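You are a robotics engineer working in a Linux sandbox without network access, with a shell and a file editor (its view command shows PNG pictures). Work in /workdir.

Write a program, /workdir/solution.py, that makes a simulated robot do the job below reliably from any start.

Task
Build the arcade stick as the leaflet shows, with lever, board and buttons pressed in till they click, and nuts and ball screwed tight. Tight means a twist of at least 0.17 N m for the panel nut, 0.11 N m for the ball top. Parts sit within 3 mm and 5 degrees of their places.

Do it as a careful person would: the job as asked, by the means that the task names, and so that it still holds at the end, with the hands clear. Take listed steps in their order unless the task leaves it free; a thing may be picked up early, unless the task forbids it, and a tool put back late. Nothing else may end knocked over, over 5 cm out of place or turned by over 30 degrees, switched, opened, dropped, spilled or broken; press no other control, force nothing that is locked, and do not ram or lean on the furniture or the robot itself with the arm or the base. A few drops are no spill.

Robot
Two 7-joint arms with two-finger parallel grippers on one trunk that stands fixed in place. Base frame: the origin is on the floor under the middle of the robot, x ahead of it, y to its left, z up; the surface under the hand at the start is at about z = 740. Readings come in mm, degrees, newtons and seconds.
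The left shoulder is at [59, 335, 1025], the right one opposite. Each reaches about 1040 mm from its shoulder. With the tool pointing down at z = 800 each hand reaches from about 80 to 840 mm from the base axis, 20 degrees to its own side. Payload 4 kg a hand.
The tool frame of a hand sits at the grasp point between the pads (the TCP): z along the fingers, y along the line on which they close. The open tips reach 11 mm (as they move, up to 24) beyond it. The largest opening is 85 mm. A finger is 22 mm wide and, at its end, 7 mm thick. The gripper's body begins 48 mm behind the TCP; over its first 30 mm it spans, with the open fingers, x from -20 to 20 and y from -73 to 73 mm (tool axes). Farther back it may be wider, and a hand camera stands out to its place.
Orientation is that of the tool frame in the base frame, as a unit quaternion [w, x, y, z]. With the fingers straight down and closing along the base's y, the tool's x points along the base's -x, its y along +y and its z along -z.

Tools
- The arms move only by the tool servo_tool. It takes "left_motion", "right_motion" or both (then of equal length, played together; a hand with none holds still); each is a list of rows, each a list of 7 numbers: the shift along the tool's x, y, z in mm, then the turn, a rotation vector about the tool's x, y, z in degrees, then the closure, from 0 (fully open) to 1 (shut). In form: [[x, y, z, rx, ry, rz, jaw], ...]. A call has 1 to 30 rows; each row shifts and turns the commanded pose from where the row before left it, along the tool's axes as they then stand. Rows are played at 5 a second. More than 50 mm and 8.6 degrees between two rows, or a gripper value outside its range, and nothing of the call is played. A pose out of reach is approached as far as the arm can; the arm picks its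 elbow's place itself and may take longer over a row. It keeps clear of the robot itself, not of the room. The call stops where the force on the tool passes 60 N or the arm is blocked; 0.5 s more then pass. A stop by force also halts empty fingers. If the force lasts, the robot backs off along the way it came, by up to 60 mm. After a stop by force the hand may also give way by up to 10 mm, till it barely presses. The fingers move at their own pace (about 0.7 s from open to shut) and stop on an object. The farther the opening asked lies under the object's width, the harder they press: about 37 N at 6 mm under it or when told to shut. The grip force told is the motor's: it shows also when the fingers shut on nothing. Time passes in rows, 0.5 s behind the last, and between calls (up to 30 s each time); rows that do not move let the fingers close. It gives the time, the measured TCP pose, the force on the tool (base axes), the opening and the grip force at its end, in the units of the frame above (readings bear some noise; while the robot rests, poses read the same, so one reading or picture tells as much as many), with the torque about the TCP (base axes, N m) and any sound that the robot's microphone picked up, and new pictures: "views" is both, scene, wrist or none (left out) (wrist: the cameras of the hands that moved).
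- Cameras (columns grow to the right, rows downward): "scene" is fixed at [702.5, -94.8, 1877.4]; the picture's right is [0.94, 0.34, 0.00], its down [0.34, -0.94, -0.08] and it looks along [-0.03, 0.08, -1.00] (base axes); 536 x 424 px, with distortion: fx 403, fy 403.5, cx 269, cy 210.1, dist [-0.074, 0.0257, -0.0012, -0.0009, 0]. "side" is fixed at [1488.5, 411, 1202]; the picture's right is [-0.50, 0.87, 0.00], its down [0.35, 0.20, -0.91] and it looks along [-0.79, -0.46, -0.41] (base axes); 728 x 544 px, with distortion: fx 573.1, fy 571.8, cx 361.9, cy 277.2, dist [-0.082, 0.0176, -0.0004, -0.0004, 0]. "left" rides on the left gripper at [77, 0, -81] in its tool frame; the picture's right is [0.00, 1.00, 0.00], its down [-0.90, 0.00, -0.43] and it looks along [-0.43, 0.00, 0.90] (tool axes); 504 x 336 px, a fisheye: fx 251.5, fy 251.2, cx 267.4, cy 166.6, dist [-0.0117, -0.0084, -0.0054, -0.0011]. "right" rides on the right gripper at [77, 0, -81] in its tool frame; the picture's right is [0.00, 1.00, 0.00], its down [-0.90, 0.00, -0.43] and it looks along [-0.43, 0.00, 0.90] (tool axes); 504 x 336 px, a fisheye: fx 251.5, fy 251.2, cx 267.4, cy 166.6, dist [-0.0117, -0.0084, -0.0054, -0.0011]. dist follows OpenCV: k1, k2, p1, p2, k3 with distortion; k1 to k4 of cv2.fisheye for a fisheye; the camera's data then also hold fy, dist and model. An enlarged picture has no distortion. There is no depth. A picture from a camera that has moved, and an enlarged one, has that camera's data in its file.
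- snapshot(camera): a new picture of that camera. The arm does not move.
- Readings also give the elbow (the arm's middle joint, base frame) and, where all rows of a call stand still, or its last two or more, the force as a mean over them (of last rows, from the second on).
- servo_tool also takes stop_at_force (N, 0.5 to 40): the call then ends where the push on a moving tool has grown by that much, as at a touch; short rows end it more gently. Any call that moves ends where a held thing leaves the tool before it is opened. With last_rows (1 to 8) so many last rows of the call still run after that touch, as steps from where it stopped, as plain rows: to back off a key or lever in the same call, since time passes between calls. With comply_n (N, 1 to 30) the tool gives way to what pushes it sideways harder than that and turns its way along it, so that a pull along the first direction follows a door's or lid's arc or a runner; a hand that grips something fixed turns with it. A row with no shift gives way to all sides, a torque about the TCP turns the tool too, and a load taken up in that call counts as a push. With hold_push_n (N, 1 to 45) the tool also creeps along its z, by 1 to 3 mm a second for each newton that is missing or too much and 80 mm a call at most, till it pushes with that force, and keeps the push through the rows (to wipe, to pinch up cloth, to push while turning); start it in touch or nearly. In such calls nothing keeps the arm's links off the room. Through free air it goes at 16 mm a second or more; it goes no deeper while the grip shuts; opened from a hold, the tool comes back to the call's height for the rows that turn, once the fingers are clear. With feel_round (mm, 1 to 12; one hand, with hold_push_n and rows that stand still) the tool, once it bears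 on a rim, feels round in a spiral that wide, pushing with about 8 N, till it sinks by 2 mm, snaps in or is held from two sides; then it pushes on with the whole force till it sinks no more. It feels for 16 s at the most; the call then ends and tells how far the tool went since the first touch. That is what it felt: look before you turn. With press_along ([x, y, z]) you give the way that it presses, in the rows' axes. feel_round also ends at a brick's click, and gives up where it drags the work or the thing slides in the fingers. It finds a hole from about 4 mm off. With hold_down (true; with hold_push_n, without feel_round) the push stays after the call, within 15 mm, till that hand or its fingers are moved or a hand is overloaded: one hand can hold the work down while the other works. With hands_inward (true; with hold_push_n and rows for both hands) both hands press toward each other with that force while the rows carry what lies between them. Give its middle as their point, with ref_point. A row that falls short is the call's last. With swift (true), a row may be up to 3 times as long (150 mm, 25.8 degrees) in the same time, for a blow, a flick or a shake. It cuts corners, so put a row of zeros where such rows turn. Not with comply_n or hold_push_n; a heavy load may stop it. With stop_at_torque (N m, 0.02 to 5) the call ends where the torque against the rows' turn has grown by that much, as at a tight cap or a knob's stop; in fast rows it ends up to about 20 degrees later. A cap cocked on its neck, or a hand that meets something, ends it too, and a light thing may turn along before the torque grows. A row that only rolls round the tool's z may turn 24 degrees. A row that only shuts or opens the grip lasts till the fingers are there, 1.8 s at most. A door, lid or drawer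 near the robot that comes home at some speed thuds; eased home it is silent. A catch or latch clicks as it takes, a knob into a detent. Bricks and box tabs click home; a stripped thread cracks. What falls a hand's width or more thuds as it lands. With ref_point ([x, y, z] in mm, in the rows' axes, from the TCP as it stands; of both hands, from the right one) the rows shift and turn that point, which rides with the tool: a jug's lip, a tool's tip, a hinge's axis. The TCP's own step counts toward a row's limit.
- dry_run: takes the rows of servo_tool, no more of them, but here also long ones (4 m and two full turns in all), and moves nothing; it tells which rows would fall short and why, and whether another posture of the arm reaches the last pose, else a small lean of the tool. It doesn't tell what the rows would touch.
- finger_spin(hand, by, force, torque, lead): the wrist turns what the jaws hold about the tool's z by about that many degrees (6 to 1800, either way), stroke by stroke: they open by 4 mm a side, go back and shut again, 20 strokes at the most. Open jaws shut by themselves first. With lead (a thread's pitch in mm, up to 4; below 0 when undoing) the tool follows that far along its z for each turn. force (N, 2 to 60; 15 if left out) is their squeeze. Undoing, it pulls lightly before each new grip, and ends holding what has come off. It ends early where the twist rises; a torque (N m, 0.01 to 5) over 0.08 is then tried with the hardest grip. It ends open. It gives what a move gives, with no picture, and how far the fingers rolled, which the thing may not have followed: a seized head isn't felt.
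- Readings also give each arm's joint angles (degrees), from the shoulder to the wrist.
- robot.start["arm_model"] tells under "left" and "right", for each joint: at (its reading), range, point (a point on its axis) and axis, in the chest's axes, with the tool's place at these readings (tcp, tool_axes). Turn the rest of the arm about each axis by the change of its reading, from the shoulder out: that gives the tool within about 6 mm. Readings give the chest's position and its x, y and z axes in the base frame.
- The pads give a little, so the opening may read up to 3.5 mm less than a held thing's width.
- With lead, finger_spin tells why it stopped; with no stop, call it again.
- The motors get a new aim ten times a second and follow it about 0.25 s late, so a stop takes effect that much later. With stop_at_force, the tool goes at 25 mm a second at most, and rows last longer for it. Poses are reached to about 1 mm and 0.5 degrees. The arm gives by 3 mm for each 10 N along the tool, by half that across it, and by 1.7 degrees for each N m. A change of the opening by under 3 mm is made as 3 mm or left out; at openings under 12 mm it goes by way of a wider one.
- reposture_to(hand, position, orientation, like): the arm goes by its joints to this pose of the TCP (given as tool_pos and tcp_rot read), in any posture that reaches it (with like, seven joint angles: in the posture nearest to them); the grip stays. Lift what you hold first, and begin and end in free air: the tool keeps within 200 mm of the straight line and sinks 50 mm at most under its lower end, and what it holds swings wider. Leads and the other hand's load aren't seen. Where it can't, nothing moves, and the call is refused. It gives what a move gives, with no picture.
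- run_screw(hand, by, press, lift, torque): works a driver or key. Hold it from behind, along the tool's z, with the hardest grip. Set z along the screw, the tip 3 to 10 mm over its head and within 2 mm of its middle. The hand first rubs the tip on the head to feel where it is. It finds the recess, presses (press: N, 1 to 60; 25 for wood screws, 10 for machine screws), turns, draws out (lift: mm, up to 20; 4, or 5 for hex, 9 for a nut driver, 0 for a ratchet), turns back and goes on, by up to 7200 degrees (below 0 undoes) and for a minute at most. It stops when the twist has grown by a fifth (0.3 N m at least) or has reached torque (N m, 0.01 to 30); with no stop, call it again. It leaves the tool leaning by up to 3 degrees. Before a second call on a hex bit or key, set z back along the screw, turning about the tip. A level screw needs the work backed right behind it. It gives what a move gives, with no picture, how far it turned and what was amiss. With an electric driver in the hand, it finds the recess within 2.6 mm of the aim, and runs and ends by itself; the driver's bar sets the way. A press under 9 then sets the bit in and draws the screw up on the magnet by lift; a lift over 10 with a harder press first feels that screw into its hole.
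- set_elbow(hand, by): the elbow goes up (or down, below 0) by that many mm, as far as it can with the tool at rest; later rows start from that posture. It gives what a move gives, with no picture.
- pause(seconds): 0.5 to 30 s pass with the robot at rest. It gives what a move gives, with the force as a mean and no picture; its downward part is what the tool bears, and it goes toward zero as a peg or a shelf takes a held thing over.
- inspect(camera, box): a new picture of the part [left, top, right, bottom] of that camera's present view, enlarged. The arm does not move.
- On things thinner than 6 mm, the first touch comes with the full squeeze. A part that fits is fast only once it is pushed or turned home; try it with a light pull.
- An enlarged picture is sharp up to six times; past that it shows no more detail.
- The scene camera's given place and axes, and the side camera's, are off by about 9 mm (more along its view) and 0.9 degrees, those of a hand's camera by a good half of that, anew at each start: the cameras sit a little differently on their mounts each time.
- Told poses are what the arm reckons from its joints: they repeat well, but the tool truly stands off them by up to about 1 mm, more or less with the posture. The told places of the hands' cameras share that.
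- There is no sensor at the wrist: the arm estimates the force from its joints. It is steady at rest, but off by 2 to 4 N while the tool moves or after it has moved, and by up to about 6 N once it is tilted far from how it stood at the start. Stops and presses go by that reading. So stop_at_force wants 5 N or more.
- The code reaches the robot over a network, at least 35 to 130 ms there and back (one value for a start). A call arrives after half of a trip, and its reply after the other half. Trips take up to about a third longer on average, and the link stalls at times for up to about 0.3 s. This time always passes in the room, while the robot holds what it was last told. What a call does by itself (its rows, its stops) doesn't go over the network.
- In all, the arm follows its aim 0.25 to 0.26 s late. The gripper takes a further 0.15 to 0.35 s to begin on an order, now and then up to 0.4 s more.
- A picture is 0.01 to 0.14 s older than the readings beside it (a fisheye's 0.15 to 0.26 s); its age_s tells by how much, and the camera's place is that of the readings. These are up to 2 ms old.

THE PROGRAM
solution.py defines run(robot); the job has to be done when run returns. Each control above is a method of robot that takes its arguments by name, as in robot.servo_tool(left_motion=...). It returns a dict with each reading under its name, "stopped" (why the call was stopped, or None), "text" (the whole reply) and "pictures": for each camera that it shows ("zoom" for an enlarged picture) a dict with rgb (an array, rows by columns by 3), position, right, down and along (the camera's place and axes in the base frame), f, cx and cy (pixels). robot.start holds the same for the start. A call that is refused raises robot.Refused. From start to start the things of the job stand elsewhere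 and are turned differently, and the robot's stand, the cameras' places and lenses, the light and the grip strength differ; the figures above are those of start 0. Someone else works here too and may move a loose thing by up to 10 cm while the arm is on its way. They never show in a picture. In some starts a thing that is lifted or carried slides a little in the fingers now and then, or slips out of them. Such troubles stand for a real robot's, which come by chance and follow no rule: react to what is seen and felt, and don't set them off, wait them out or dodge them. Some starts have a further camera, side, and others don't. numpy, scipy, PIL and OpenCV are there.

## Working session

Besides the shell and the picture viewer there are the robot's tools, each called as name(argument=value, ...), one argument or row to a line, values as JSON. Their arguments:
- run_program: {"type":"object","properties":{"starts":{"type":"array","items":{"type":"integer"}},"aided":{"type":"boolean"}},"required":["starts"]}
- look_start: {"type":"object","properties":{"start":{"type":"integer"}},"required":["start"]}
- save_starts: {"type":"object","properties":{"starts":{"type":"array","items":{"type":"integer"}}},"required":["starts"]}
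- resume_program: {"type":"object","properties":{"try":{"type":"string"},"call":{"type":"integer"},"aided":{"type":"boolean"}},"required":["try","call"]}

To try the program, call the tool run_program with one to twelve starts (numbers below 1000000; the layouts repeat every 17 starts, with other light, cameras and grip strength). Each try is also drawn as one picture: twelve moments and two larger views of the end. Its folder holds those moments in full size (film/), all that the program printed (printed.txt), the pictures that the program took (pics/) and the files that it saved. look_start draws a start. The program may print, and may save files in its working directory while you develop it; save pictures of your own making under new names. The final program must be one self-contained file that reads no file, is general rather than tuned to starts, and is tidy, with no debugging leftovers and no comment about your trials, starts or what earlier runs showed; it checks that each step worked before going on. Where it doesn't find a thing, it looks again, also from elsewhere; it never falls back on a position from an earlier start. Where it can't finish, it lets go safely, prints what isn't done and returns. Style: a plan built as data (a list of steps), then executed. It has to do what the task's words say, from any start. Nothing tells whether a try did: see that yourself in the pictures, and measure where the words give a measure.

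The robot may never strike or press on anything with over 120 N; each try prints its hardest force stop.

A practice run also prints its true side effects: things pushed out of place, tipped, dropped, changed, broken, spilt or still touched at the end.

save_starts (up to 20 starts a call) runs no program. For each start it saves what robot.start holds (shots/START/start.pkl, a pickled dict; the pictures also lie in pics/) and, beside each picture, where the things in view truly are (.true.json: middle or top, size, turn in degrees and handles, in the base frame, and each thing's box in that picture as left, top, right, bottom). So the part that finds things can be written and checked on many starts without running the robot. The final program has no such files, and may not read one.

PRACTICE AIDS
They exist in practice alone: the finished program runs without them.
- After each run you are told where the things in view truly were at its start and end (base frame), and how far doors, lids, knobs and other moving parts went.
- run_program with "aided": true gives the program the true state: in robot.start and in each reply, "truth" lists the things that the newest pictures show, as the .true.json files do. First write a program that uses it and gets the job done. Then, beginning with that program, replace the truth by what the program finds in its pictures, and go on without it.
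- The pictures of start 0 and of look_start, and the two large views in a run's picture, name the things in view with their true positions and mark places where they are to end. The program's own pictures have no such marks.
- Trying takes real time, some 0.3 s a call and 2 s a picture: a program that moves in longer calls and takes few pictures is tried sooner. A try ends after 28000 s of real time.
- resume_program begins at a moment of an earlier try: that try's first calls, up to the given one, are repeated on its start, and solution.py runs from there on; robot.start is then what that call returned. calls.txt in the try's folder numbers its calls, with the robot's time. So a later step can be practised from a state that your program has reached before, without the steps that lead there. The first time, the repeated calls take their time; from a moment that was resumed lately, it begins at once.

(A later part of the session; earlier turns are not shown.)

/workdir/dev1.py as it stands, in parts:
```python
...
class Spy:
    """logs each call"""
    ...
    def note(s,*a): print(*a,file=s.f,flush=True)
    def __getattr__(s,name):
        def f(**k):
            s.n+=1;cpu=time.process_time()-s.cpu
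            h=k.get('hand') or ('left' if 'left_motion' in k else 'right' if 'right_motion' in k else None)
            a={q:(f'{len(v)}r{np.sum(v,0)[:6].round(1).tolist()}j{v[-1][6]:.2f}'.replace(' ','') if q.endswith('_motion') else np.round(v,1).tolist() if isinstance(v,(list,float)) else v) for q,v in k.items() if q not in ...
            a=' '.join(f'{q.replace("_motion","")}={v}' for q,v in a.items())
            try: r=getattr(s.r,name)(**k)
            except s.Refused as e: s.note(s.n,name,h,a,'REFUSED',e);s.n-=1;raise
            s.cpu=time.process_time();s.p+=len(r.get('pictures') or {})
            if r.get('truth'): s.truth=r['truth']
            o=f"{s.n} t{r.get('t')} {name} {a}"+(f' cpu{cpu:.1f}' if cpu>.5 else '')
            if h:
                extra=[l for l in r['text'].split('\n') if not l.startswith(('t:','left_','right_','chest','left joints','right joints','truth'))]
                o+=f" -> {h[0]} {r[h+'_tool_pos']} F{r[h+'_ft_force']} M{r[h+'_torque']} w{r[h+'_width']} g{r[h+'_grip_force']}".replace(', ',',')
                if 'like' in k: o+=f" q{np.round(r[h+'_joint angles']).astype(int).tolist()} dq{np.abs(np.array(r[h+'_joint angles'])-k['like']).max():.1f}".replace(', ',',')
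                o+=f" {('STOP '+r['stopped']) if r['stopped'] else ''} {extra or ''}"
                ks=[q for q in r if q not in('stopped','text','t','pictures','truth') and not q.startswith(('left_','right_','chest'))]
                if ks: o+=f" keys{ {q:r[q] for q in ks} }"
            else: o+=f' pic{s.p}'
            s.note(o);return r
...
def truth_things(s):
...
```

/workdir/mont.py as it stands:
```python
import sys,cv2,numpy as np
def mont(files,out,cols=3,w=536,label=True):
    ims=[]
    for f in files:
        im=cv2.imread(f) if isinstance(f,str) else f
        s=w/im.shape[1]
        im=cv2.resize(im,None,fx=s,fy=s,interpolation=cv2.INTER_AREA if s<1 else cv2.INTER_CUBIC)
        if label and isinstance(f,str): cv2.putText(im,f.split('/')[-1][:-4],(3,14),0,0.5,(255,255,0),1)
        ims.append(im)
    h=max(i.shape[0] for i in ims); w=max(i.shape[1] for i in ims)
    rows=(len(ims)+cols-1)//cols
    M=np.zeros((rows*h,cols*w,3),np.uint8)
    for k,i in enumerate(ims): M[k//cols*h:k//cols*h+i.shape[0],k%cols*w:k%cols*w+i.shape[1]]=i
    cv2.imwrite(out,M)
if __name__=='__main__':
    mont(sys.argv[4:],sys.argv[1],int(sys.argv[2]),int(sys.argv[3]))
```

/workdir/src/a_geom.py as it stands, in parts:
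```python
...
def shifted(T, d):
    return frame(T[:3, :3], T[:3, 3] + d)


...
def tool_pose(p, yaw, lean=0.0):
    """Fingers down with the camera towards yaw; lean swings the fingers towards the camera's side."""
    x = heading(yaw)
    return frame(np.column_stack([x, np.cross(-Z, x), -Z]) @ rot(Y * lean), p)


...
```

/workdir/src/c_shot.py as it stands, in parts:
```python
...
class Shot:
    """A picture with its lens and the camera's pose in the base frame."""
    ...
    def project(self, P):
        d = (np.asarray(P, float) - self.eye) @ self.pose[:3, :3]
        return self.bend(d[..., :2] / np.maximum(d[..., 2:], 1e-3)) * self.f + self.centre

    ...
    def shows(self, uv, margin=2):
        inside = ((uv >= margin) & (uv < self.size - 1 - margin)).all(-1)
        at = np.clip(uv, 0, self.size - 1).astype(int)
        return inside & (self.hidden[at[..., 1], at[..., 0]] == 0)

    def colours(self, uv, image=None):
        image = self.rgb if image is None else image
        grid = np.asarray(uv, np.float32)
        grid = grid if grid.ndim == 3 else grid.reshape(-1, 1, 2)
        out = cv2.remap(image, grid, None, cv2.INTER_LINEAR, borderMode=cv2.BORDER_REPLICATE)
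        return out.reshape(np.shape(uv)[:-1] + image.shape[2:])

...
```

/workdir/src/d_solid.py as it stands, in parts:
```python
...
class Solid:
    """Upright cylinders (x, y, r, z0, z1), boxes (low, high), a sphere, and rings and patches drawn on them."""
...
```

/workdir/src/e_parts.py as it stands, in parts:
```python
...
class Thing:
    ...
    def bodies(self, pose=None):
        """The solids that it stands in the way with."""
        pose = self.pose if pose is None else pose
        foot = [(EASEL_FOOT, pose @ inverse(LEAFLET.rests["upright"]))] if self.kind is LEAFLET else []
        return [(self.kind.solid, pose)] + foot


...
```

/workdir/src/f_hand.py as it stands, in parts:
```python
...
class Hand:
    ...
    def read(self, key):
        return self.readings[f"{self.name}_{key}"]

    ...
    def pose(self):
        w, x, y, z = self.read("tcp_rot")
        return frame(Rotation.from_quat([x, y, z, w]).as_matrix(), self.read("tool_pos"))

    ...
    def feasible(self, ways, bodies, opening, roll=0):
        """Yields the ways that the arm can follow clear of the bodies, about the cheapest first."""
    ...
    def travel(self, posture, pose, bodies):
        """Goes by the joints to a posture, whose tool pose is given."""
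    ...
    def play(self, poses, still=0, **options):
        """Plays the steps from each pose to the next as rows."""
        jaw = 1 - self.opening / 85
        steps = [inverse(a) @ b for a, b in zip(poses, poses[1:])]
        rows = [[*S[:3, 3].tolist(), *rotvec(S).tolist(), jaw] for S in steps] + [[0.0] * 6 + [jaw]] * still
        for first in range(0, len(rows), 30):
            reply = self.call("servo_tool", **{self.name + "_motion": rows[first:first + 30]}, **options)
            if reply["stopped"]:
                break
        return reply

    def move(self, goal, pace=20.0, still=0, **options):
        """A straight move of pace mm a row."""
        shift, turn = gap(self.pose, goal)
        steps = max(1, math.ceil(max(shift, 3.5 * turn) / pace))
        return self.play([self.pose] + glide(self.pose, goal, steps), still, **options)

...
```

```bash
cd /workdir && R=runs/010_start3; cut -c1-210 $R/log.txt | sed 's/servo_tool //' | head -60; python3 mont.py tmp/a.png 4 400 $R/pics/0*_zoom.png
```

```text
1 t4.4 reposture_to position=[445.0, -445.1, 1059.3] -> r [444.5,-445.2,1059.0] F[-0.7,-0.7,1.5] M[0.21,-0.16,0.13] w85.3 g0.0 q[-38,20,-34,84,14,85,72] dq1.2  
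2 t8.8 reposture_to position=[330.0, -600.0, 1100.0] -> r [329.6,-600.2,1100.2] F[2.0,2.3,0.8] M[-0.33,0.32,0.1] w85.3 g0.0 q[-48,10,-3,86,1,85,0] dq2.5  
=== green 6 lean 34
3 t13.1 reposture_to position=[710.6, 84.7, 961.5] -> l [711.2,84.5,960.7] F[0.6,0.0,-0.5] M[-0.22,-0.02,0.22] w85.3 g0.1 q[12,46,-12,56,2,62,76] dq0.3  
4 t17.5 reposture_to position=[911.5, 78.6, 825.8] -> l [912.0,78.7,826.1] F[0.5,-0.6,-3.2] M[-0.36,-0.33,0.01] w85.3 g0.2 q[16,75,1,25,-5,46,6] dq2.5  
5 t19.0 left=1r[0.0,0.0,0.0,0.0,0.0,0.0]j0.64 -> l [912.0,78.7,826.0] F[0.5,-0.6,-3.1] M[-0.36,-0.34,0.0] w31.3 g0.1   keys{"left joints allow a turn about the tool's z of": [180.0, -190.0]}
6 t20.4 left=4r[-22.8,0.2,33.1,-0.2,0.0,0.2]j0.64 -> l [911.4,79.0,786.1] F[0.5,-0.9,-0.9] M[-0.08,-0.07,0.1] w31.3 g0.1   keys{"left joints allow a turn about the tool's z of": [180.0, -190.0]}
7 t21.3 left=2r[0.0,0.3,0.4,0.2,-0.2,-0.2]j0.64 -> l [911.1,78.8,785.7] F[0.6,-1.0,-0.8] M[-0.1,-0.03,0.16] w31.3 g0.0   keys{"left joints allow a turn about the tool's z of": [180.0, -190.0]}
8 t22.2 left=2r[0.4,0.0,0.2,0.2,-0.2,-0.2]j0.64 -> l [911.7,78.0,785.3] F[2.0,0.2,-2.1] M[-0.27,-0.07,-0.04] w31.3 g0.2   keys{"left joints allow a turn about the tool's z of": [180.0, -190.0]}
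9 t24.0 left=6r[-5.6,-0.5,7.7,-0.4,0.3,0.0]j0.64 stop_at_force=12 -> l [911.3,79.0,776.0] F[2.2,-1.5,-1.8] M[-0.01,-0.12,0.05] w31.3 g0.0   keys{"left joints allow a turn about the tool's z of": [180
10 t25.0 pause seconds=0.5 pic0
11 t26.4 left=1r[0.0,0.0,0.0,0.0,0.0,0.0]j1.00 -> l [911.3,79.0,776.1] F[2.4,-1.4,-1.8] M[-0.09,-0.17,0.08] w9.5 g39.2   keys{"left joints allow a turn about the tool's z of": [180.0, -190.0]}
12 t27.4 left=2r[0.0,0.0,0.0,0.0,0.0,0.0]j1.00 -> l [911.4,78.9,776.1] F[2.3,-1.6,-2.0] M[0.1,-0.13,0.05] w9.5 g38.6   keys{"left joints allow a turn about the tool's z of": [180.0, -190.0]}
13 tNone inspect camera=left box=[152, 100, 382, 330] pic1
14 t29.6 left=8r[8.4,0.2,-12.1,-0.1,-0.1,0.2]j1.00 -> l [910.7,78.8,790.4] F[0.8,0.4,-3.7] M[-0.1,-0.16,-0.12] w9.9 g39.0   keys{"left joints allow a turn about the tool's z of": [180.0, -190.0]}
15 t31.9 left=9r[14.9,-0.1,-20.6,0.2,0.1,-0.2]j1.00 -> l [911.7,78.0,816.0] F[1.2,-2.6,-3.7] M[0.35,0.1,0.2] w9.9 g38.9   keys{"left joints allow a turn about the tool's z of": [180.0, -190.0]}
16 tNone inspect camera=side box=[150, 250, 450, 475] pic2
17 t34.9 left=12r[-22.2,-0.6,32.3,0.2,-0.0,-0.2]j1.00 stop_at_force=12 -> l [912.8,79.5,776.4] F[0.2,-0.2,-1.0] M[-0.03,-0.25,0.09] w9.5 g38.7   keys{"left joints allow a turn about the tool's z of":
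18 t36.3 left=1r[0.0,0.0,0.0,0.0,0.0,0.0]j0.64 -> l [912.6,79.8,777.5] F[2.0,0.5,-2.4] M[-0.22,-0.1,0.07] w31.3 g0.0   keys{"left joints allow a turn about the tool's z of": [180.0, -190.0]}
19 t37.4 left=3r[26.6,1.4,-40.4,-0.3,-0.1,0.4]j0.64 -> l [910.9,78.2,823.8] F[1.7,-0.5,-2.3] M[-0.09,-0.08,0.1] w31.3 g0.0   keys{"left joints allow a turn about the tool's z of": [180.0, -190.0]}
=== green 9 lean 34
20 t38.2 reposture_to position=[910.4, 79.0, 822.8] -> l [910.5,78.8,822.4] F[1.8,-0.8,-1.1] M[-0.08,0.09,0.25] w31.3 g0.0 q[16,74,1,26,-4,45,6] dq2.2  
21 t39.0 left=1r[0.0,0.0,0.0,0.0,0.0,0.0]j0.64 -> l [910.5,78.8,822.7] F[1.8,-0.9,-1.1] M[-0.07,0.1,0.26] w31.3 g0.0   keys{"left joints allow a turn about the tool's z of": [180.0, -190.0]}
22 t40.1 left=3r[-20.8,-0.2,30.5,-0.1,-0.1,-0.0]j0.64 -> l [910.3,79.6,785.9] F[1.7,-1.1,-1.4] M[-0.04,0.04,0.13] w31.3 g0.1   keys{"left joints allow a turn about the tool's z of": [180.0, -190.0]}
23 t41.1 left=2r[0.2,0.5,0.2,-0.1,-0.1,-0.0]j0.64 -> l [910.7,78.7,785.4] F[2.2,-0.8,-1.6] M[-0.07,0.14,0.14] w31.3 g0.2   keys{"left joints allow a turn about the tool's z of": [180.0, -190.0]}
24 t42.0 left=2r[-0.1,-0.2,-0.6,0.3,0.3,0.2]j0.64 -> l [909.9,79.2,786.5] F[1.0,-0.6,-2.9] M[-0.26,-0.17,0.1] w31.3 g0.0   keys{"left joints allow a turn about the tool's z of": [180.0, -190.0]}
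25 t44.0 left=7r[-7.2,-0.0,11.6,-0.1,-0.1,-0.0]j0.64 stop_at_force=12 -> l [910.2,78.9,773.2] F[1.3,-1.2,-2.3] M[0.07,-0.08,0.16] w31.3 g0.0   keys{"left joints allow a turn about the tool's z of": [
26 t45.0 pause seconds=0.5 pic2
27 t46.3 left=1r[0.0,0.0,0.0,0.0,0.0,0.0]j1.00 -> l [910.4,79.2,773.4] F[2.1,0.2,-2.3] M[-0.03,-0.29,0.28] w9.9 g39.3   keys{"left joints allow a turn about the tool's z of": [180.0, -190.0]}
28 t47.3 left=2r[0.0,0.0,0.0,0.0,0.0,0.0]j1.00 -> l [910.3,78.8,773.4] F[1.0,-0.2,-1.0] M[-0.04,0.11,0.16] w9.9 g38.9   keys{"left joints allow a turn about the tool's z of": [180.0, -190.0]}
29 tNone inspect camera=left box=[152, 100, 382, 330] pic3
30 t49.5 left=8r[8.1,-0.3,-11.9,0.1,-0.1,-0.4]j1.00 -> l [909.7,79.8,786.8] F[0.7,-0.2,-3.7] M[-0.05,0.02,0.09] w9.5 g38.8   keys{"left joints allow a turn about the tool's z of": [180.0, -190.0]}
31 t51.8 left=9r[15.3,0.4,-21.1,-0.2,0.1,-0.0]j1.00 -> l [910.6,78.4,812.7] F[1.8,-1.3,-3.5] M[0.02,0.04,0.21] w9.5 g38.6   keys{"left joints allow a turn about the tool's z of": [180.0, -190.0]}
32 tNone inspect camera=side box=[150, 250, 450, 475] pic4
33 t54.8 left=12r[-22.1,-0.7,32.0,0.2,-0.1,0.3]j1.00 stop_at_force=12 -> l [910.3,79.7,774.1] F[2.4,-0.5,-3.5] M[0.12,0.22,0.14] w9.5 g38.6   keys{"left joints allow a turn about the tool's z of": [1
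34 t56.0 left=1r[0.0,0.0,0.0,0.0,0.0,0.0]j0.64 -> l [911.3,79.9,774.3] F[1.0,-0.1,-2.2] M[-0.05,-0.16,0.18] w31.3 g0.1   keys{"left joints allow a turn about the tool's z of": [180.0, -190.0]}
35 t57.3 left=3r[26.7,1.0,-40.5,-0.2,-0.1,-0.1]j0.64 -> l [910.9,79.1,822.8] F[0.9,-0.6,-1.7] M[-0.12,-0.13,0.06] w31.3 g0.1   keys{"left joints allow a turn about the tool's z of": [180.0, -190.0]}
=== green 12 lean 32
36 t58.3 reposture_to position=[909.5, 79.4, 819.9] -> l [909.2,79.5,819.6] F[1.3,0.0,-1.3] M[-0.11,-0.11,0.15] w31.3 g0.0 q[16,76,1,22,-4,50,6] dq2.0  
37 t59.1 left=1r[0.0,0.0,0.0,0.0,0.0,0.0]j0.64 -> l [909.2,79.5,819.5] F[1.3,-0.1,-1.3] M[-0.11,-0.11,0.16] w31.3 g0.1   keys{"left joints allow a turn about the tool's z of": [170.0, -180.0]}
38 t60.2 left=3r[-17.6,-0.0,28.6,0.0,-0.3,0.1]j0.64 -> l [909.6,79.5,785.7] F[1.7,-1.2,-1.1] M[0.13,0.05,0.17] w31.3 g0.2   keys{"left joints allow a turn about the tool's z of": [170.0, -190.0]}
39 t62.3 left=8r[-8.4,0.2,13.4,-0.1,0.1,-0.0]j0.64 stop_at_force=12 -> l [909.8,79.5,771.0] F[1.2,-1.4,-1.2] M[0.04,-0.19,0.27] w31.3 g0.1   keys{"left joints allow a turn about the tool's z of": [17
40 t63.4 pause seconds=0.5 pic4
41 t64.7 left=1r[0.0,0.0,0.0,0.0,0.0,0.0]j1.00 -> l [909.8,79.5,771.1] F[1.0,-1.2,-1.1] M[-0.01,-0.18,0.23] w9.5 g38.9   keys{"left joints allow a turn about the tool's z of": [170.0, -190.0]}
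42 t65.7 left=2r[0.0,0.0,0.0,0.0,0.0,0.0]j1.00 -> l [909.8,79.5,771.2] F[1.5,-0.7,-1.1] M[0.02,-0.18,0.13] w9.5 g38.5   keys{"left joints allow a turn about the tool's z of": [170.0, -190.0]}
43 tNone inspect camera=left box=[152, 100, 382, 330] pic5
44 t67.9 left=8r[7.1,0.2,-11.8,-0.2,0.1,-0.1]j1.00 -> l [908.6,79.4,784.2] F[1.4,-0.3,-3.9] M[0.01,0.15,0.09] w9.5 g38.7   keys{"left joints allow a turn about the tool's z of": [170.0, -190.0]}
45 t70.2 left=9r[14.3,-0.3,-21.4,0.0,0.2,0.1]j1.00 -> l [908.9,79.2,809.9] F[1.7,-0.5,-2.8] M[0.21,0.13,0.15] w9.5 g38.5   keys{"left joints allow a turn about the tool's z of": [170.0, -190.0]}
46 tNone inspect camera=side box=[150, 250, 450, 475] pic6
47 t73.2 left=12r[-20.1,-0.4,33.4,0.0,0.2,0.1]j1.00 stop_at_force=12 -> l [909.9,79.2,771.8] F[0.8,-1.1,-3.1] M[0.35,0.09,-0.02] w9.5 g38.8   keys{"left joints allow a turn about the tool's z of": [1
48 t74.4 left=1r[0.0,0.0,0.0,0.0,0.0,0.0]j0.64 -> l [909.9,79.2,771.9] F[0.8,-0.7,-1.2] M[0.09,-0.18,0.01] w31.3 g0.1   keys{"left joints allow a turn about the tool's z of": [170.0, -190.0]}
49 t75.7 left=3r[25.3,0.0,-40.8,0.3,-0.4,-0.3]j0.64 -> l [910.3,79.8,819.0] F[1.4,-0.2,-1.7] M[-0.11,-0.03,0.08] w31.3 g0.1   keys{"left joints allow a turn about the tool's z of": [170.0, -180.0]}
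=== yellow 7 lean 42
50 t77.2 reposture_to position=[946.4, 65.9, 824.0] -> l [946.1,67.0,822.3] F[1.2,-0.4,-2.8] M[-0.23,0.0,0.14] w31.3 g0.1 q[16,77,0,24,-5,37,7] dq2.1  
51 t78.0 left=1r[0.0,0.0,0.0,0.0,0.0,0.0]j0.64 -> l [946.5,65.8,824.1] F[1.2,-1.0,-2.3] M[-0.11,0.02,0.28] w31.3 g0.0   keys{"left joints allow a turn about the tool's z of": [180.0, -190.0]}
52 t79.1 left=3r[-26.2,0.0,29.0,-0.2,0.0,-0.2]j0.64 -> l [946.6,65.4,784.4] F[1.0,-0.4,-1.6] M[-0.14,-0.16,0.19] w31.3 g0.0   keys{"left joints allow a turn about the tool's z of": [180.0, -190.0]}
53 t80.0 left=2r[0.1,-0.4,-0.7,0.0,0.1,0.2]j0.64 -> l [946.2,66.7,785.4] F[0.8,-0.2,-1.8] M[-0.16,-0.16,0.15] w31.3 g0.1   keys{"left joints allow a turn about the tool's z of": [180.0, -190.0]}
54 t81.0 left=2r[0.1,0.6,0.6,0.0,0.1,0.2]j0.64 -> l [946.6,65.7,785.5] F[1.8,-1.3,-2.3] M[-0.04,-0.14,0.3] w31.3 g0.1   keys{"left joints allow a turn about the tool's z of": [180.0, -190.0]}
55 t82.7 left=6r[-7.9,-0.1,8.4,-0.3,-0.2,-0.1]j0.64 stop_at_force=12 -> l [946.1,65.9,774.0] F[0.7,0.8,-2.2] M[-0.14,-0.32,0.01] w31.3 g0.0   keys{"left joints allow a turn about the tool's z of": [1
56 t83.8 pause seconds=0.5 pic6
```

View /workdir/tmp/a.png

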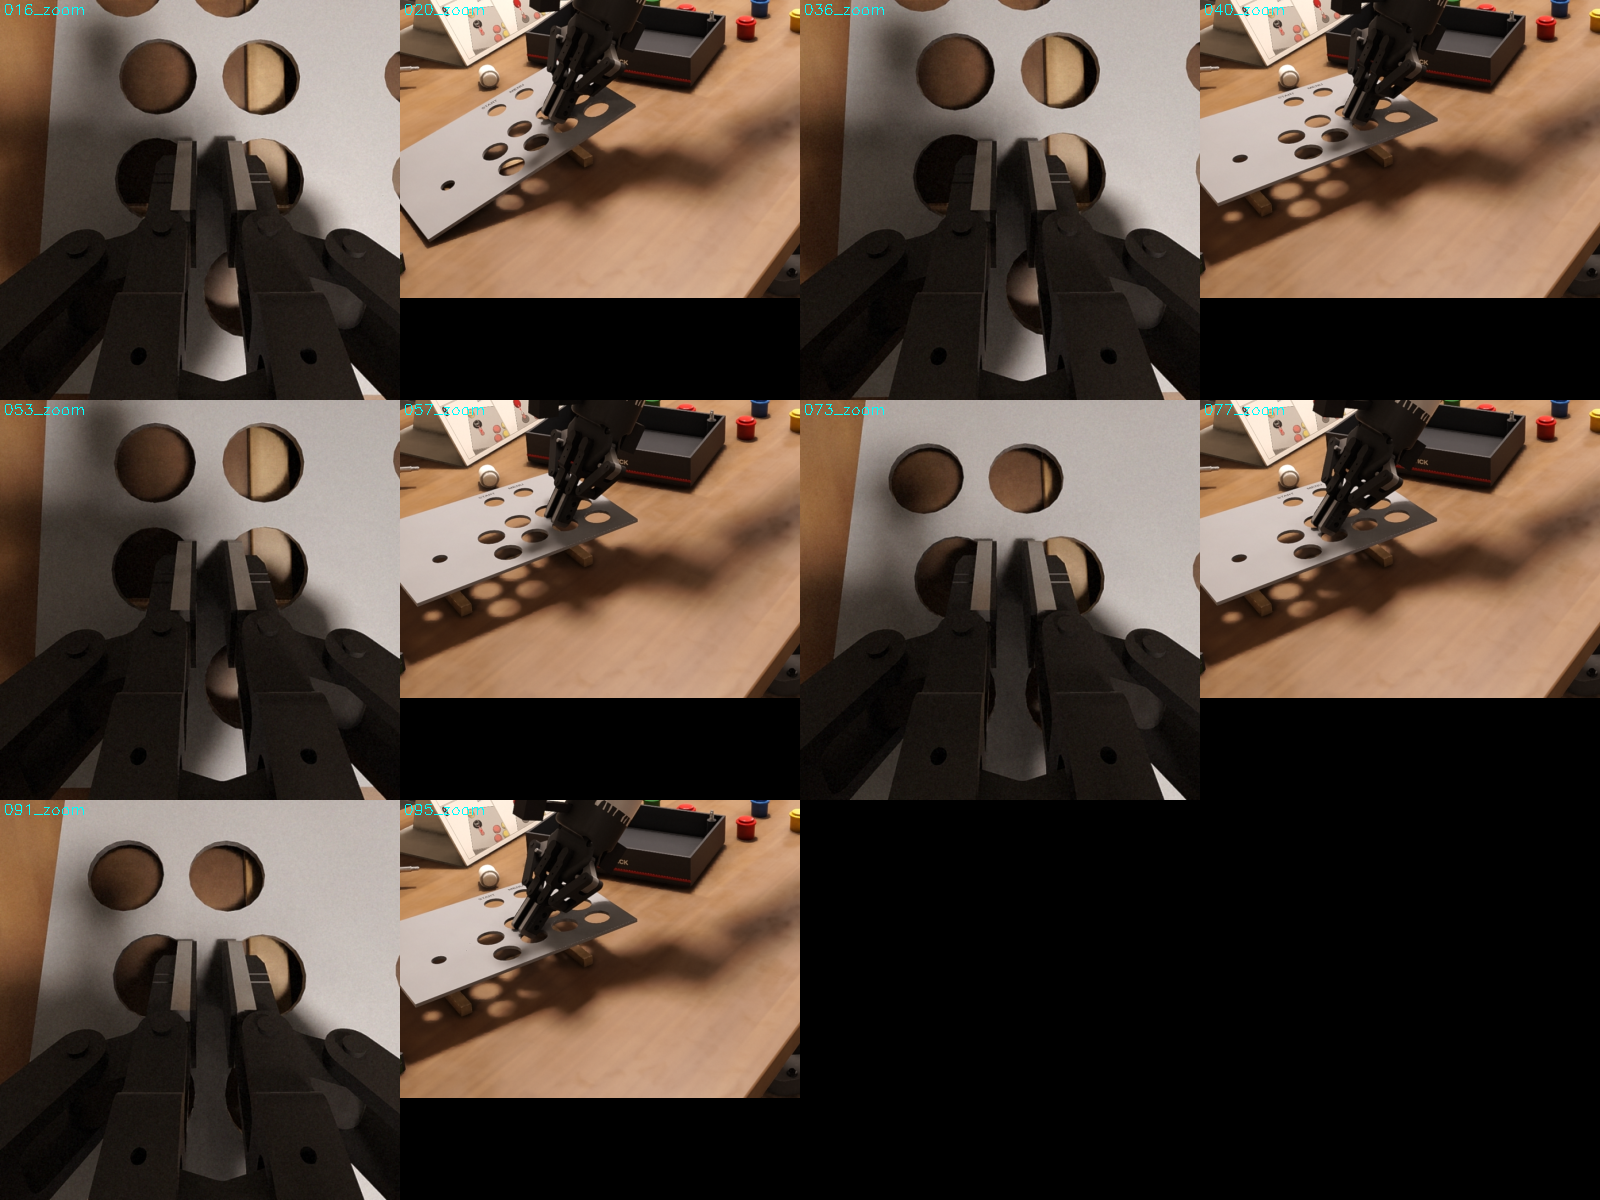

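```bash
cd /workdir
cat runs/010_start3/pics/016_zoom.json; echo; cat runs/010_start3/pics/000_left.json; echo; cat runs/003_start11/pics/001_zoom.json; echo;  cat runs/003_start11/pics/000_scene.json; ls runs/010_start3/pics | head -30
python3 - <<'E'
import pickle,numpy as np
for s in range(17):
    d=pickle.load(open(f'/workdir/shots/{s}/start.pkl','rb'));p=d['pictures']['scene'];print(s,p['position'],p['along'],p['f'],p['rgb'].shape,d['left_tool_pos'][2],d['right_tool_pos'][2],'side' in d['pictures'])
E
```

```text
{"position": [928.3, 73.5, 887.8], "right": [-0.3381, -0.9411, 0.0006], "down": [-0.9305, 0.3342, -0.1502], "along": [0.1412, -0.0513, -0.9887], "f": 420.9, "cx": 252.9, "cy": 134.4, "age_s": 0.178}
{"position": [359.2, 143.6, 1128.6], "right": [0.0007, 1.0, -0.0014], "down": [0.9027, 0.0, 0.4304], "along": [0.4304, -0.0015, -0.9027], "f": 251.5, "cx": 267.4, "cy": 166.6, "fy": 251.2, "dist": [-0.0117, -0.0084, -0.0054, -0.0011], "model": "fisheye", "age_s": 0.205}
{"position": [752.8, 387.6, 1826.9], "right": [-0.9868, 0.1622, 0.0], "down": [0.1551, 0.9434, -0.2931], "along": [-0.0475, -0.2892, -0.9561], "f": 1538.5, "cx": 272.5, "cy": 172.1, "age_s": 0.079}
{"position": [752.8, 387.6, 1826.9], "right": [-0.9868, 0.1622, 0.0], "down": [0.1551, 0.9434, -0.2931], "along": [-0.0475, -0.2892, -0.9561], "f": 481.5, "cx": 269.0, "cy": 210.1, "fy": 482.2, "dist": [-0.074, 0.0257, -0.0012, -0.0009, 0], "model": "radial", "age_s": 0.066}000_left.json
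000_left.png
000_right.json
000_right.png
000_scene.json
000_scene.png
000_side.json
000_side.png
016_zoom.json
016_zoom.png
020_zoom.json
020_zoom.png
036_zoom.json
036_zoom.png
040_zoom.json
040_zoom.png
053_zoom.json
053_zoom.png
057_zoom.json
057_zoom.png
073_zoom.json
073_zoom.png
077_zoom.json
077_zoom.png
091_zoom.json
091_zoom.png
095_zoom.json
095_zoom.png
0 [ 702.5  -94.8 1877.4] [-0.0277  0.077  -0.9966] 403.0 (424, 536, 3) 1040.5 1079.1 True
1 [ 653.7  -26.5 1881.6] [-0.0048  0.0603 -0.9982] 380.4 (424, 536, 3) 1007.5 1080.8 True
2 [ 723.7  266.5 1900.3] [-0.0548 -0.0986 -0.9936] 411.6 (424, 536, 3) 1013.1 1042.7 True
3 [ 989.   322.  1855.8] [-0.2988 -0.2065 -0.9317] 393.5 (424, 536, 3) 1046.2 1061.5 True
4 [ 446.1 -153.4 1835.3] [ 0.1814  0.2601 -0.9484] 376.8 (424, 536, 3) 994.4 1065.1 True
5 [ 581.3  -48.  1932. ] [ 0.0231  0.0109 -0.9997] 323.9 (424, 536, 3) 1024.2 985.0 True
6 [ 898.9  398.  1817.7] [-0.2813 -0.2935 -0.9136] 402.5 (424, 536, 3) 1073.7 1090.5 True
7 [ 864.   303.2 1852.9] [-0.2048 -0.1802 -0.9621] 377.3 (424, 536, 3) 1040.8 1055.4 True
8 [ 825.4  378.8 1803.9] [-0.1448 -0.28   -0.949 ] 449.5 (424, 536, 3) 1016.3 1001.4 True
9 [ 212.2 -121.6 2139.2] [ 0.2874  0.1034 -0.9522] 498.4 (424, 536, 3) 1003.1 1035.1 True
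10 [ 798.   230.  1810.7] [-0.1601 -0.2678 -0.9501] 405.3 (424, 536, 3) 1092.2 1071.4 True
11 [ 752.8  387.6 1826.9] [-0.0475 -0.2892 -0.9561] 481.5 (424, 536, 3) 1017.9 1026.8 True
12 [ 816.9   77.4 1824.7] [-0.1397 -0.2255 -0.9642] 418.4 (424, 536, 3) 1092.7 1077.5 True
13 [ 777.5   40.8 1877.8] [-0.0676  0.0357 -0.9971] 384.6 (424, 536, 3) 1063.2 1028.3 True
14 [1000.9  271.1 1820.3] [-0.2985 -0.2265 -0.9272] 367.9 (424, 536, 3) 1020.8 1077.6 True
15 [ 670.7  389.7 1869. ] [ 0.0265 -0.1994 -0.9796] 431.4 (424, 536, 3) 1058.2 1050.3 True
16 [ 902.8    8.5 1805.2] [-0.2421 -0.1019 -0.9649] 344.3 (424, 536, 3) 1091.7 1004.4 True
```

```bash
cd /workdir && python3 - <<'E'
s=open('dev1.py').read()
s=s.replace("if q not in('stopped','text','t','pictures','truth') and not q.startswith(('left_','right_','chest'))","if q not in('stopped','text','t','pictures','truth') and not q.startswith(('left_','right_','chest','left j','right j'))")
open('dev1.py','w').write(s)
E
cat > solution.py <<'E'
exec(open('/workdir/dev1.py').read())
def run(robot):
    s=int(os.getcwd().split('start')[-1]) if 'start' in os.getcwd() else None
    if s is None:
        p=robot.start['left_tool_pos'];print(os.getcwd());return
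    robot=Spy(robot);R=dict(robot.start);H=[Hand(robot,'left',R),Hand(robot,'right',R)]
    th=truth_things(s);B=[b for t in th for b in t.bodies()]
    fog=[(Solid(boxes=[((250,-650,740),(1200,300,1010))]),np.eye(4))]
    def park(h,B):
        sg=1 if h.name=='left' else -1
        w=next(h.feasible([Way([tool_pose((270,sg*630,1110),sg*55)])],B,85));h.travel(w.posture,w.poses[0],B)
    for h in H:
        h.move(shifted(h.pose,Z*max(0,1070-h.pose[2,3])),30);park(h,fog)
    out={'tiles':[],'start':robot.start['pictures']}
    for j in range(3):
        for i in range(3):
            x,y=i*176,j*139
            out['tiles'].append(robot.inspect(camera='scene',box=[x,y,x+184,y+146])['pictures']['zoom'])
    bt=np.array([t.middle for t in th if t.kind is BUTTON])
    for h in H:
        out[h.name]=[]
        dens=np.exp(-(np.linalg.norm(bt[:,None]-bt,axis=2)/150)**2).sum(1)
        for k,yaw in enumerate((150,90,30,-30,-90,-150)):
            z=(860,990)[k%2]
            ways=[Way([tool_pose((*b[:2],z),yaw)],-3*d) for b,d in zip(bt,dens)]
            w=next(h.feasible(ways,B,85),None)
            if w is None: robot.note('no view');continue
            h.travel(w.posture,w.poses[0],B);h.play([],1)
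            out[h.name].append(robot.snapshot(camera=h.name)['pictures'][h.name])
        park(h,B)
    pickle.dump(out,open('data.pkl','wb'))
E
```

```text
(no output)
```

run_program(
  starts=[17,18,19,20,21,22],
)

```text
start 17: the program ran to its end; ended at 119 s after 60 calls; force stops 0; side effects: none; picture: runs/011_start17/film.png
truly, at the start (base frame, mm): arcade stick case middle [716.0, 86.0, 773.0], turned 82.0 degrees; top panel middle [988.0, 0.0, 754.0], turned -180.0 degrees; shaft sleeve middle [503.0, 50.0, 760.0], turned -108.0 degrees; dust cover middle [311.0, -90.0, 746.0], turned 42.0 degrees; lever unit middle [810.0, -151.0, 766.0], turned 115.0 degrees; encoder board middle [1046.0, -307.0, 746.0], turned 132.0 degrees; arcade button middle [361.0, -230.0, 757.0], turned 89.0 degrees; arcade button middle [555.0, 111.0, 757.0], turned 160.0 degrees; arcade button middle [362.0, -16.0, 757.0], turned 12.0 degrees; arcade button middle [247.0, -71.0, 757.0], turned -68.0 degrees; arcade button middle [348.0, 265.0, 757.0], turned -119.0 degrees; arcade button middle [261.0, 159.0, 757.0], turned -170.0 degrees; arcade button middle [417.0, 77.0, 757.0], turned -134.0 degrees; arcade button middle [464.0, -130.0, 757.0], turned -101.0 degrees; small button middle [495.0, 138.0, 753.0], turned 71.0 degrees; small button middle [573.0, 22.0, 753.0], turned 77.0 degrees
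truly, at the end (base frame, mm): arcade stick case middle [716.0, 86.0, 773.0], turned 82.0 degrees; top panel middle [988.0, 0.0, 754.0], turned -180.0 degrees; shaft sleeve middle [503.0, 50.0, 760.0], turned -108.0 degrees; dust cover middle [311.0, -90.0, 746.0], turned 42.0 degrees; lever unit middle [810.0, -151.0, 766.0], turned 115.0 degrees; encoder board middle [1046.0, -307.0, 746.0], turned 132.0 degrees; arcade button middle [361.0, -230.0, 757.0], turned 89.0 degrees; arcade button middle [555.0, 111.0, 757.0], turned 160.0 degrees; arcade button middle [362.0, -16.0, 757.0], turned 12.0 degrees; arcade button middle [247.0, -71.0, 757.0], turned -68.0 degrees; arcade button middle [348.0, 265.0, 757.0], turned -119.0 degrees; arcade button middle [261.0, 159.0, 757.0], turned -170.0 degrees; arcade button middle [417.0, 77.0, 757.0], turned -134.0 degrees; arcade button middle [464.0, -130.0, 757.0], turned -101.0 degrees; small button middle [495.0, 138.0, 753.0], turned 71.0 degrees; small button middle [573.0, 22.0, 753.0], turned 77.0 degrees

start 18: the program ran to its end; ended at 122 s after 56 calls; force stops 0; side effects: none; picture: runs/011_start18/film.png
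truly, at the start (base frame, mm): arcade stick case middle [670.0, 95.0, 773.0], turned 180.0 degrees; top panel middle [964.0, 155.0, 754.0], turned -163.0 degrees; shaft sleeve middle [228.0, 108.0, 760.0], turned -24.0 degrees; dust cover middle [567.0, 303.0, 746.0], turned -116.0 degrees; lever unit middle [965.0, -228.0, 766.0], turned -14.0 degrees; encoder board middle [754.0, -62.0, 746.0], turned 43.0 degrees; arcade button middle [444.0, 313.0, 757.0], turned 88.0 degrees; arcade button middle [443.0, -62.0, 757.0], turned 68.0 degrees; arcade button middle [385.0, 138.0, 757.0], turned 80.0 degrees; arcade button middle [466.0, 82.0, 757.0], turned -145.0 degrees; arcade button middle [376.0, 254.0, 757.0], turned 67.0 degrees; arcade button middle [613.0, -86.0, 757.0], turned 97.0 degrees; arcade button middle [239.0, -41.0, 757.0], turned 171.0 degrees; arcade button middle [307.0, 27.0, 757.0], turned 31.0 degrees; small button middle [371.0, -13.0, 753.0], turned -159.0 degrees; small button middle [574.0, -38.0, 753.0], turned -180.0 degrees
truly, at the end (base frame, mm): arcade stick case middle [670.0, 95.0, 773.0], turned 180.0 degrees; top panel middle [964.0, 155.0, 754.0], turned -163.0 degrees; shaft sleeve middle [228.0, 108.0, 760.0], turned -24.0 degrees; dust cover middle [567.0, 303.0, 746.0], turned -116.0 degrees; lever unit middle [965.0, -228.0, 766.0], turned -14.0 degrees; encoder board middle [754.0, -62.0, 746.0], turned 43.0 degrees; arcade button middle [444.0, 313.0, 757.0], turned 88.0 degrees; arcade button middle [443.0, -62.0, 757.0], turned 68.0 degrees; arcade button middle [385.0, 138.0, 757.0], turned 80.0 degrees; arcade button middle [466.0, 82.0, 757.0], turned -145.0 degrees; arcade button middle [376.0, 254.0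, 757.0], turned 67.0 degrees; arcade button middle [613.0, -86.0, 757.0], turned 97.0 degrees; arcade button middle [239.0, -41.0, 757.0], turned 171.0 degrees; arcade button middle [307.0, 27.0, 757.0], turned 31.0 degrees; small button middle [371.0, -13.0, 753.0], turned -159.0 degrees; small button middle [574.0, -38.0, 753.0], turned -180.0 degrees

start 19: the program ran to its end; ended at 115 s after 63 calls; force stops 0; side effects: none; picture: runs/011_start19/film.png
truly, at the start (base frame, mm): arcade stick case middle [706.0, 298.0, 773.0], turned 80.0 degrees; top panel middle [989.0, 201.0, 754.0], turned 177.0 degrees; shaft sleeve middle [369.0, 361.0, 760.0], turned -26.0 degrees; dust cover middle [737.0, 97.0, 746.0], turned -87.0 degrees; lever unit middle [919.0, -91.0, 766.0], turned 108.0 degrees; encoder board middle [967.0, 6.0, 746.0], turned 20.0 degrees; arcade button middle [379.0, 78.0, 757.0], turned 134.0 degrees; arcade button middle [410.0, 220.0, 757.0], turned 27.0 degrees; arcade button middle [336.0, 143.0, 757.0], turned 44.0 degrees; arcade button middle [504.0, 29.0, 757.0], turned 40.0 degrees; arcade button middle [282.0, -67.0, 757.0], turned -148.0 degrees; arcade button middle [308.0, 364.0, 757.0], turned 145.0 degrees; arcade button middle [609.0, 111.0, 757.0], turned -49.0 degrees; arcade button middle [562.0, 225.0, 757.0], turned -93.0 degrees; small button middle [270.0, 92.0, 753.0], turned 66.0 degrees; small button middle [469.0, 289.0, 753.0], turned 168.0 degrees
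truly, at the end (base frame, mm): arcade stick case middle [706.0, 298.0, 773.0], turned 80.0 degrees; top panel middle [989.0, 201.0, 754.0], turned 177.0 degrees; shaft sleeve middle [369.0, 361.0, 760.0], turned -26.0 degrees; dust cover middle [737.0, 97.0, 746.0], turned -87.0 degrees; lever unit middle [919.0, -91.0, 766.0], turned 108.0 degrees; encoder board middle [967.0, 6.0, 746.0], turned 20.0 degrees; arcade button middle [379.0, 78.0, 757.0], turned 134.0 degrees; arcade button middle [410.0, 220.0, 757.0], turned 27.0 degrees; arcade button middle [336.0, 143.0, 757.0], turned 44.0 degrees; arcade button middle [504.0, 29.0, 757.0], turned 40.0 degrees; arcade button middle [282.0, -67.0, 757.0], turned -148.0 degrees; arcade button middle [308.0, 364.0, 757.0], turned 145.0 degrees; arcade button middle [609.0, 111.0, 757.0], turned -49.0 degrees; arcade button middle [562.0, 225.0, 757.0], turned -93.0 degrees; small button middle [270.0, 92.0, 753.0], turned 66.0 degrees; small button middle [469.0, 289.0, 753.0], turned 168.0 degrees

start 20: the program ran to its end; ended at 116 s after 60 calls; force stops 0; side effects: none; picture: runs/011_start20/film.png
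truly, at the start (base frame, mm): arcade stick case middle [628.0, -26.0, 773.0], turned 101.0 degrees; top panel middle [964.0, 34.0, 754.0], turned 160.0 degrees; shaft sleeve middle [326.0, -187.0, 760.0], turned -37.0 degrees; dust cover middle [434.0, -155.0, 746.0], turned 144.0 degrees; lever unit middle [901.0, -247.0, 766.0], turned -49.0 degrees; encoder board middle [1009.0, -222.0, 746.0], turned 85.0 degrees; arcade button middle [480.0, -11.0, 757.0], turned -158.0 degrees; arcade button middle [477.0, 100.0, 757.0], turned -65.0 degrees; arcade button middle [428.0, 236.0, 757.0], turned -10.0 degrees; arcade button middle [402.0, 161.0, 757.0], turned 96.0 degrees; arcade button middle [339.0, 204.0, 757.0], turned 138.0 degrees; arcade button middle [466.0, -90.0, 757.0], turned -65.0 degrees; arcade button middle [318.0, -44.0, 757.0], turned 33.0 degrees; arcade button middle [375.0, 76.0, 757.0], turned -25.0 degrees; small button middle [820.0, -134.0, 753.0], turned -127.0 degrees; small button middle [313.0, -295.0, 753.0], turned 171.0 degrees
truly, at the end (base frame, mm): arcade stick case middle [628.0, -26.0, 773.0], turned 101.0 degrees; top panel middle [964.0, 34.0, 754.0], turned 160.0 degrees; shaft sleeve middle [326.0, -187.0, 760.0], turned -37.0 degrees; dust cover middle [434.0, -155.0, 746.0], turned 144.0 degrees; lever unit middle [901.0, -247.0, 766.0], turned -49.0 degrees; encoder board middle [1009.0, -222.0, 746.0], turned 85.0 degrees; arcade button middle [480.0, -11.0, 757.0], turned -158.0 degrees; arcade button middle [477.0, 100.0, 757.0], turned -65.0 degrees; arcade button middle [428.0, 236.0, 757.0], turned -10.0 degrees; arcade button middle [402.0, 161.0, 757.0], turned 96.0 degrees; arcade button middle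 [339.0, 204.0, 757.0], turned 138.0 degrees; arcade button middle [466.0, -90.0, 757.0], turned -65.0 degrees; arcade button middle [318.0, -44.0, 757.0], turned 33.0 degrees; arcade button middle [375.0, 76.0, 757.0], turned -25.0 degrees; small button middle [820.0, -134.0, 753.0], turned -127.0 degrees; small button middle [313.0, -295.0, 753.0], turned 171.0 degrees

start 21: the program ran to its end; ended at 114 s after 59 calls; force stops 0; side effects: none; picture: runs/011_start21/film.png
truly, at the start (base frame, mm): arcade stick case middle [708.0, 150.0, 773.0], turned -87.0 degrees; top panel middle [982.0, 182.0, 754.0], turned -173.0 degrees; shaft sleeve middle [356.0, -8.0, 760.0], turned 52.0 degrees; dust cover middle [646.0, 327.0, 746.0], turned -157.0 degrees; lever unit middle [946.0, -170.0, 766.0], turned -63.0 degrees; encoder board middle [963.0, 9.0, 746.0], turned 147.0 degrees; arcade button middle [727.0, -49.0, 757.0], turned 121.0 degrees; arcade button middle [527.0, 160.0, 757.0], turned -56.0 degrees; arcade button middle [258.0, 168.0, 757.0], turned 72.0 degrees; arcade button middle [418.0, 199.0, 757.0], turned -74.0 degrees; arcade button middle [419.0, 370.0, 757.0], turned -138.0 degrees; arcade button middle [331.0, 282.0, 757.0], turned -69.0 degrees; arcade button middle [338.0, 45.0, 757.0], turned -125.0 degrees; arcade button middle [453.0, 259.0, 757.0], turned -151.0 degrees; small button middle [398.0, 57.0, 753.0], turned 11.0 degrees; small button middle [393.0, 137.0, 753.0], turned 105.0 degrees
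truly, at the end (base frame, mm): arcade stick case middle [708.0, 150.0, 773.0], turned -87.0 degrees; top panel middle [982.0, 182.0, 754.0], turned -173.0 degrees; shaft sleeve middle [356.0, -8.0, 760.0], turned 52.0 degrees; dust cover middle [646.0, 327.0, 746.0], turned -157.0 degrees; lever unit middle [946.0, -170.0, 766.0], turned -63.0 degrees; encoder board middle [963.0, 9.0, 746.0], turned 147.0 degrees; arcade button middle [727.0, -49.0, 757.0], turned 121.0 degrees; arcade button middle [527.0, 160.0, 757.0], turned -56.0 degrees; arcade button middle [258.0, 168.0, 757.0], turned 72.0 degrees; arcade button middle [418.0, 199.0, 757.0], turned -74.0 degrees; arcade button middle [419.0, 370.0, 757.0], turned -138.0 degrees; arcade button middle [331.0, 282.0, 757.0], turned -69.0 degrees; arcade button middle [338.0, 45.0, 757.0], turned -125.0 degrees; arcade button middle [453.0, 259.0, 757.0], turned -151.0 degrees; small button middle [398.0, 57.0, 753.0], turned 11.0 degrees; small button middle [393.0, 137.0, 753.0], turned 105.0 degrees

start 22: the program ran to its end; ended at 112 s after 59 calls; force stops 0; side effects: none; picture: runs/011_start22/film.png
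truly, at the start (base frame, mm): arcade stick case middle [670.0, -5.0, 773.0], turned 180.0 degrees; top panel middle [977.0, 36.0, 754.0], turned -179.0 degrees; shaft sleeve middle [280.0, -192.0, 760.0], turned -78.0 degrees; dust cover middle [365.0, -109.0, 746.0], turned 126.0 degrees; lever unit middle [975.0, -155.0, 766.0], turned -25.0 degrees; encoder board middle [849.0, -128.0, 746.0], turned -126.0 degrees; arcade button middle [393.0, -200.0, 757.0], turned -39.0 degrees; arcade button middle [444.0, 62.0, 757.0], turned -163.0 degrees; arcade button middle [355.0, 177.0, 757.0], turned 85.0 degrees; arcade button middle [648.0, 159.0, 757.0], turned 100.0 degrees; arcade button middle [360.0, 62.0, 757.0], turned -140.0 degrees; arcade button middle [449.0, -100.0, 757.0], turned 117.0 degrees; arcade button middle [645.0, -153.0, 757.0], turned -12.0 degrees; arcade button middle [336.0, -34.0, 757.0], turned -112.0 degrees; small button middle [502.0, 158.0, 753.0], turned -171.0 degrees; small button middle [481.0, -39.0, 753.0], turned 48.0 degrees
truly, at the end (base frame, mm): arcade stick case middle [670.0, -5.0, 773.0], turned 180.0 degrees; top panel middle [977.0, 36.0, 754.0], turned -179.0 degrees; shaft sleeve middle [280.0, -192.0, 760.0], turned -78.0 degrees; dust cover middle [365.0, -109.0, 746.0], turned 126.0 degrees; lever unit middle [975.0, -155.0, 766.0], turned -25.0 degrees; encoder board middle [849.0, -128.0, 746.0], turned -126.0 degrees; arcade button middle [393.0, -200.0, 757.0], turned -39.0 degrees; arcade button middle [444.0, 62.0, 757.0], turned -163.0 degrees; arcade button middle [355.0, 177.0, 757.0], turned 85.0 degrees; arcade button middle [648.0, 159.0, 757.0], turned 100.0 degrees; arcade button middle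 [360.0, 62.0, 757.0], turned -140.0 degrees; arcade button middle [449.0, -100.0, 757.0], turned 117.0 degrees; arcade button middle [645.0, -153.0, 757.0], turned -12.0 degrees; arcade button middle [336.0, -34.0, 757.0], turned -112.0 degrees; small button middle [502.0, 158.0, 753.0], turned -171.0 degrees; small button middle [481.0, -39.0, 753.0], turned 48.0 degrees
```

```bash
cd /workdir; grep -h -E "REFUSED|STOP|no view" runs/011_*/log.txt | cut -c1-200; cat >> src/c_shot.py <<'E'


def top_view(shots, low, high, plane):
    """Pictures from one eye, redrawn as seen straight down with 1 mm a pixel on the plane."""
    eye = shots[0].eye
    xs, ys = np.meshgrid(np.arange(low[0], high[0]), np.arange(high[1], low[1], -1))
    P = np.dstack([xs, ys, np.full(xs.shape, plane)])
    rgb, hidden = np.zeros(P.shape, np.float32), np.ones(xs.shape, np.uint8)
    for shot in shots:
        uv = shot.project(P)
        new = shot.shows(uv) & (hidden > 0)
        rgb[new], hidden[new] = shot.colours(uv)[new], 0
    view = Shot({"rgb": rgb, "position": eye, "right": X, "down": -Y, "along": -Z, "f": eye[2] - plane,
                 "cx": eye[0] - low[0], "cy": high[1] - eye[1]})
    view.hidden = cv2.dilate(hidden, np.ones((5, 5), np.uint8))
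    return view
E
python3 - <<'E'
exec(open('dev1.py').read())
from mont import mont
ims=[]
for s in range(17,23):
    d=pickle.load(open(f'runs/011_start{s}/data.pkl','rb'))
    t=time.time();v=top_view([Shot(p) for p in d['tiles']],(150,-620),(1200,520),740);print(time.time()-t)
    ims.append(v.rgb.astype(np.uint8)[...,::-1])
mont(ims,'tmp/a.png',3,640)
E
```

```text
1.012312412261963
1.015019416809082
0.8583476543426514
0.9686205387115479
0.8536872863769531
0.867506742477417
```

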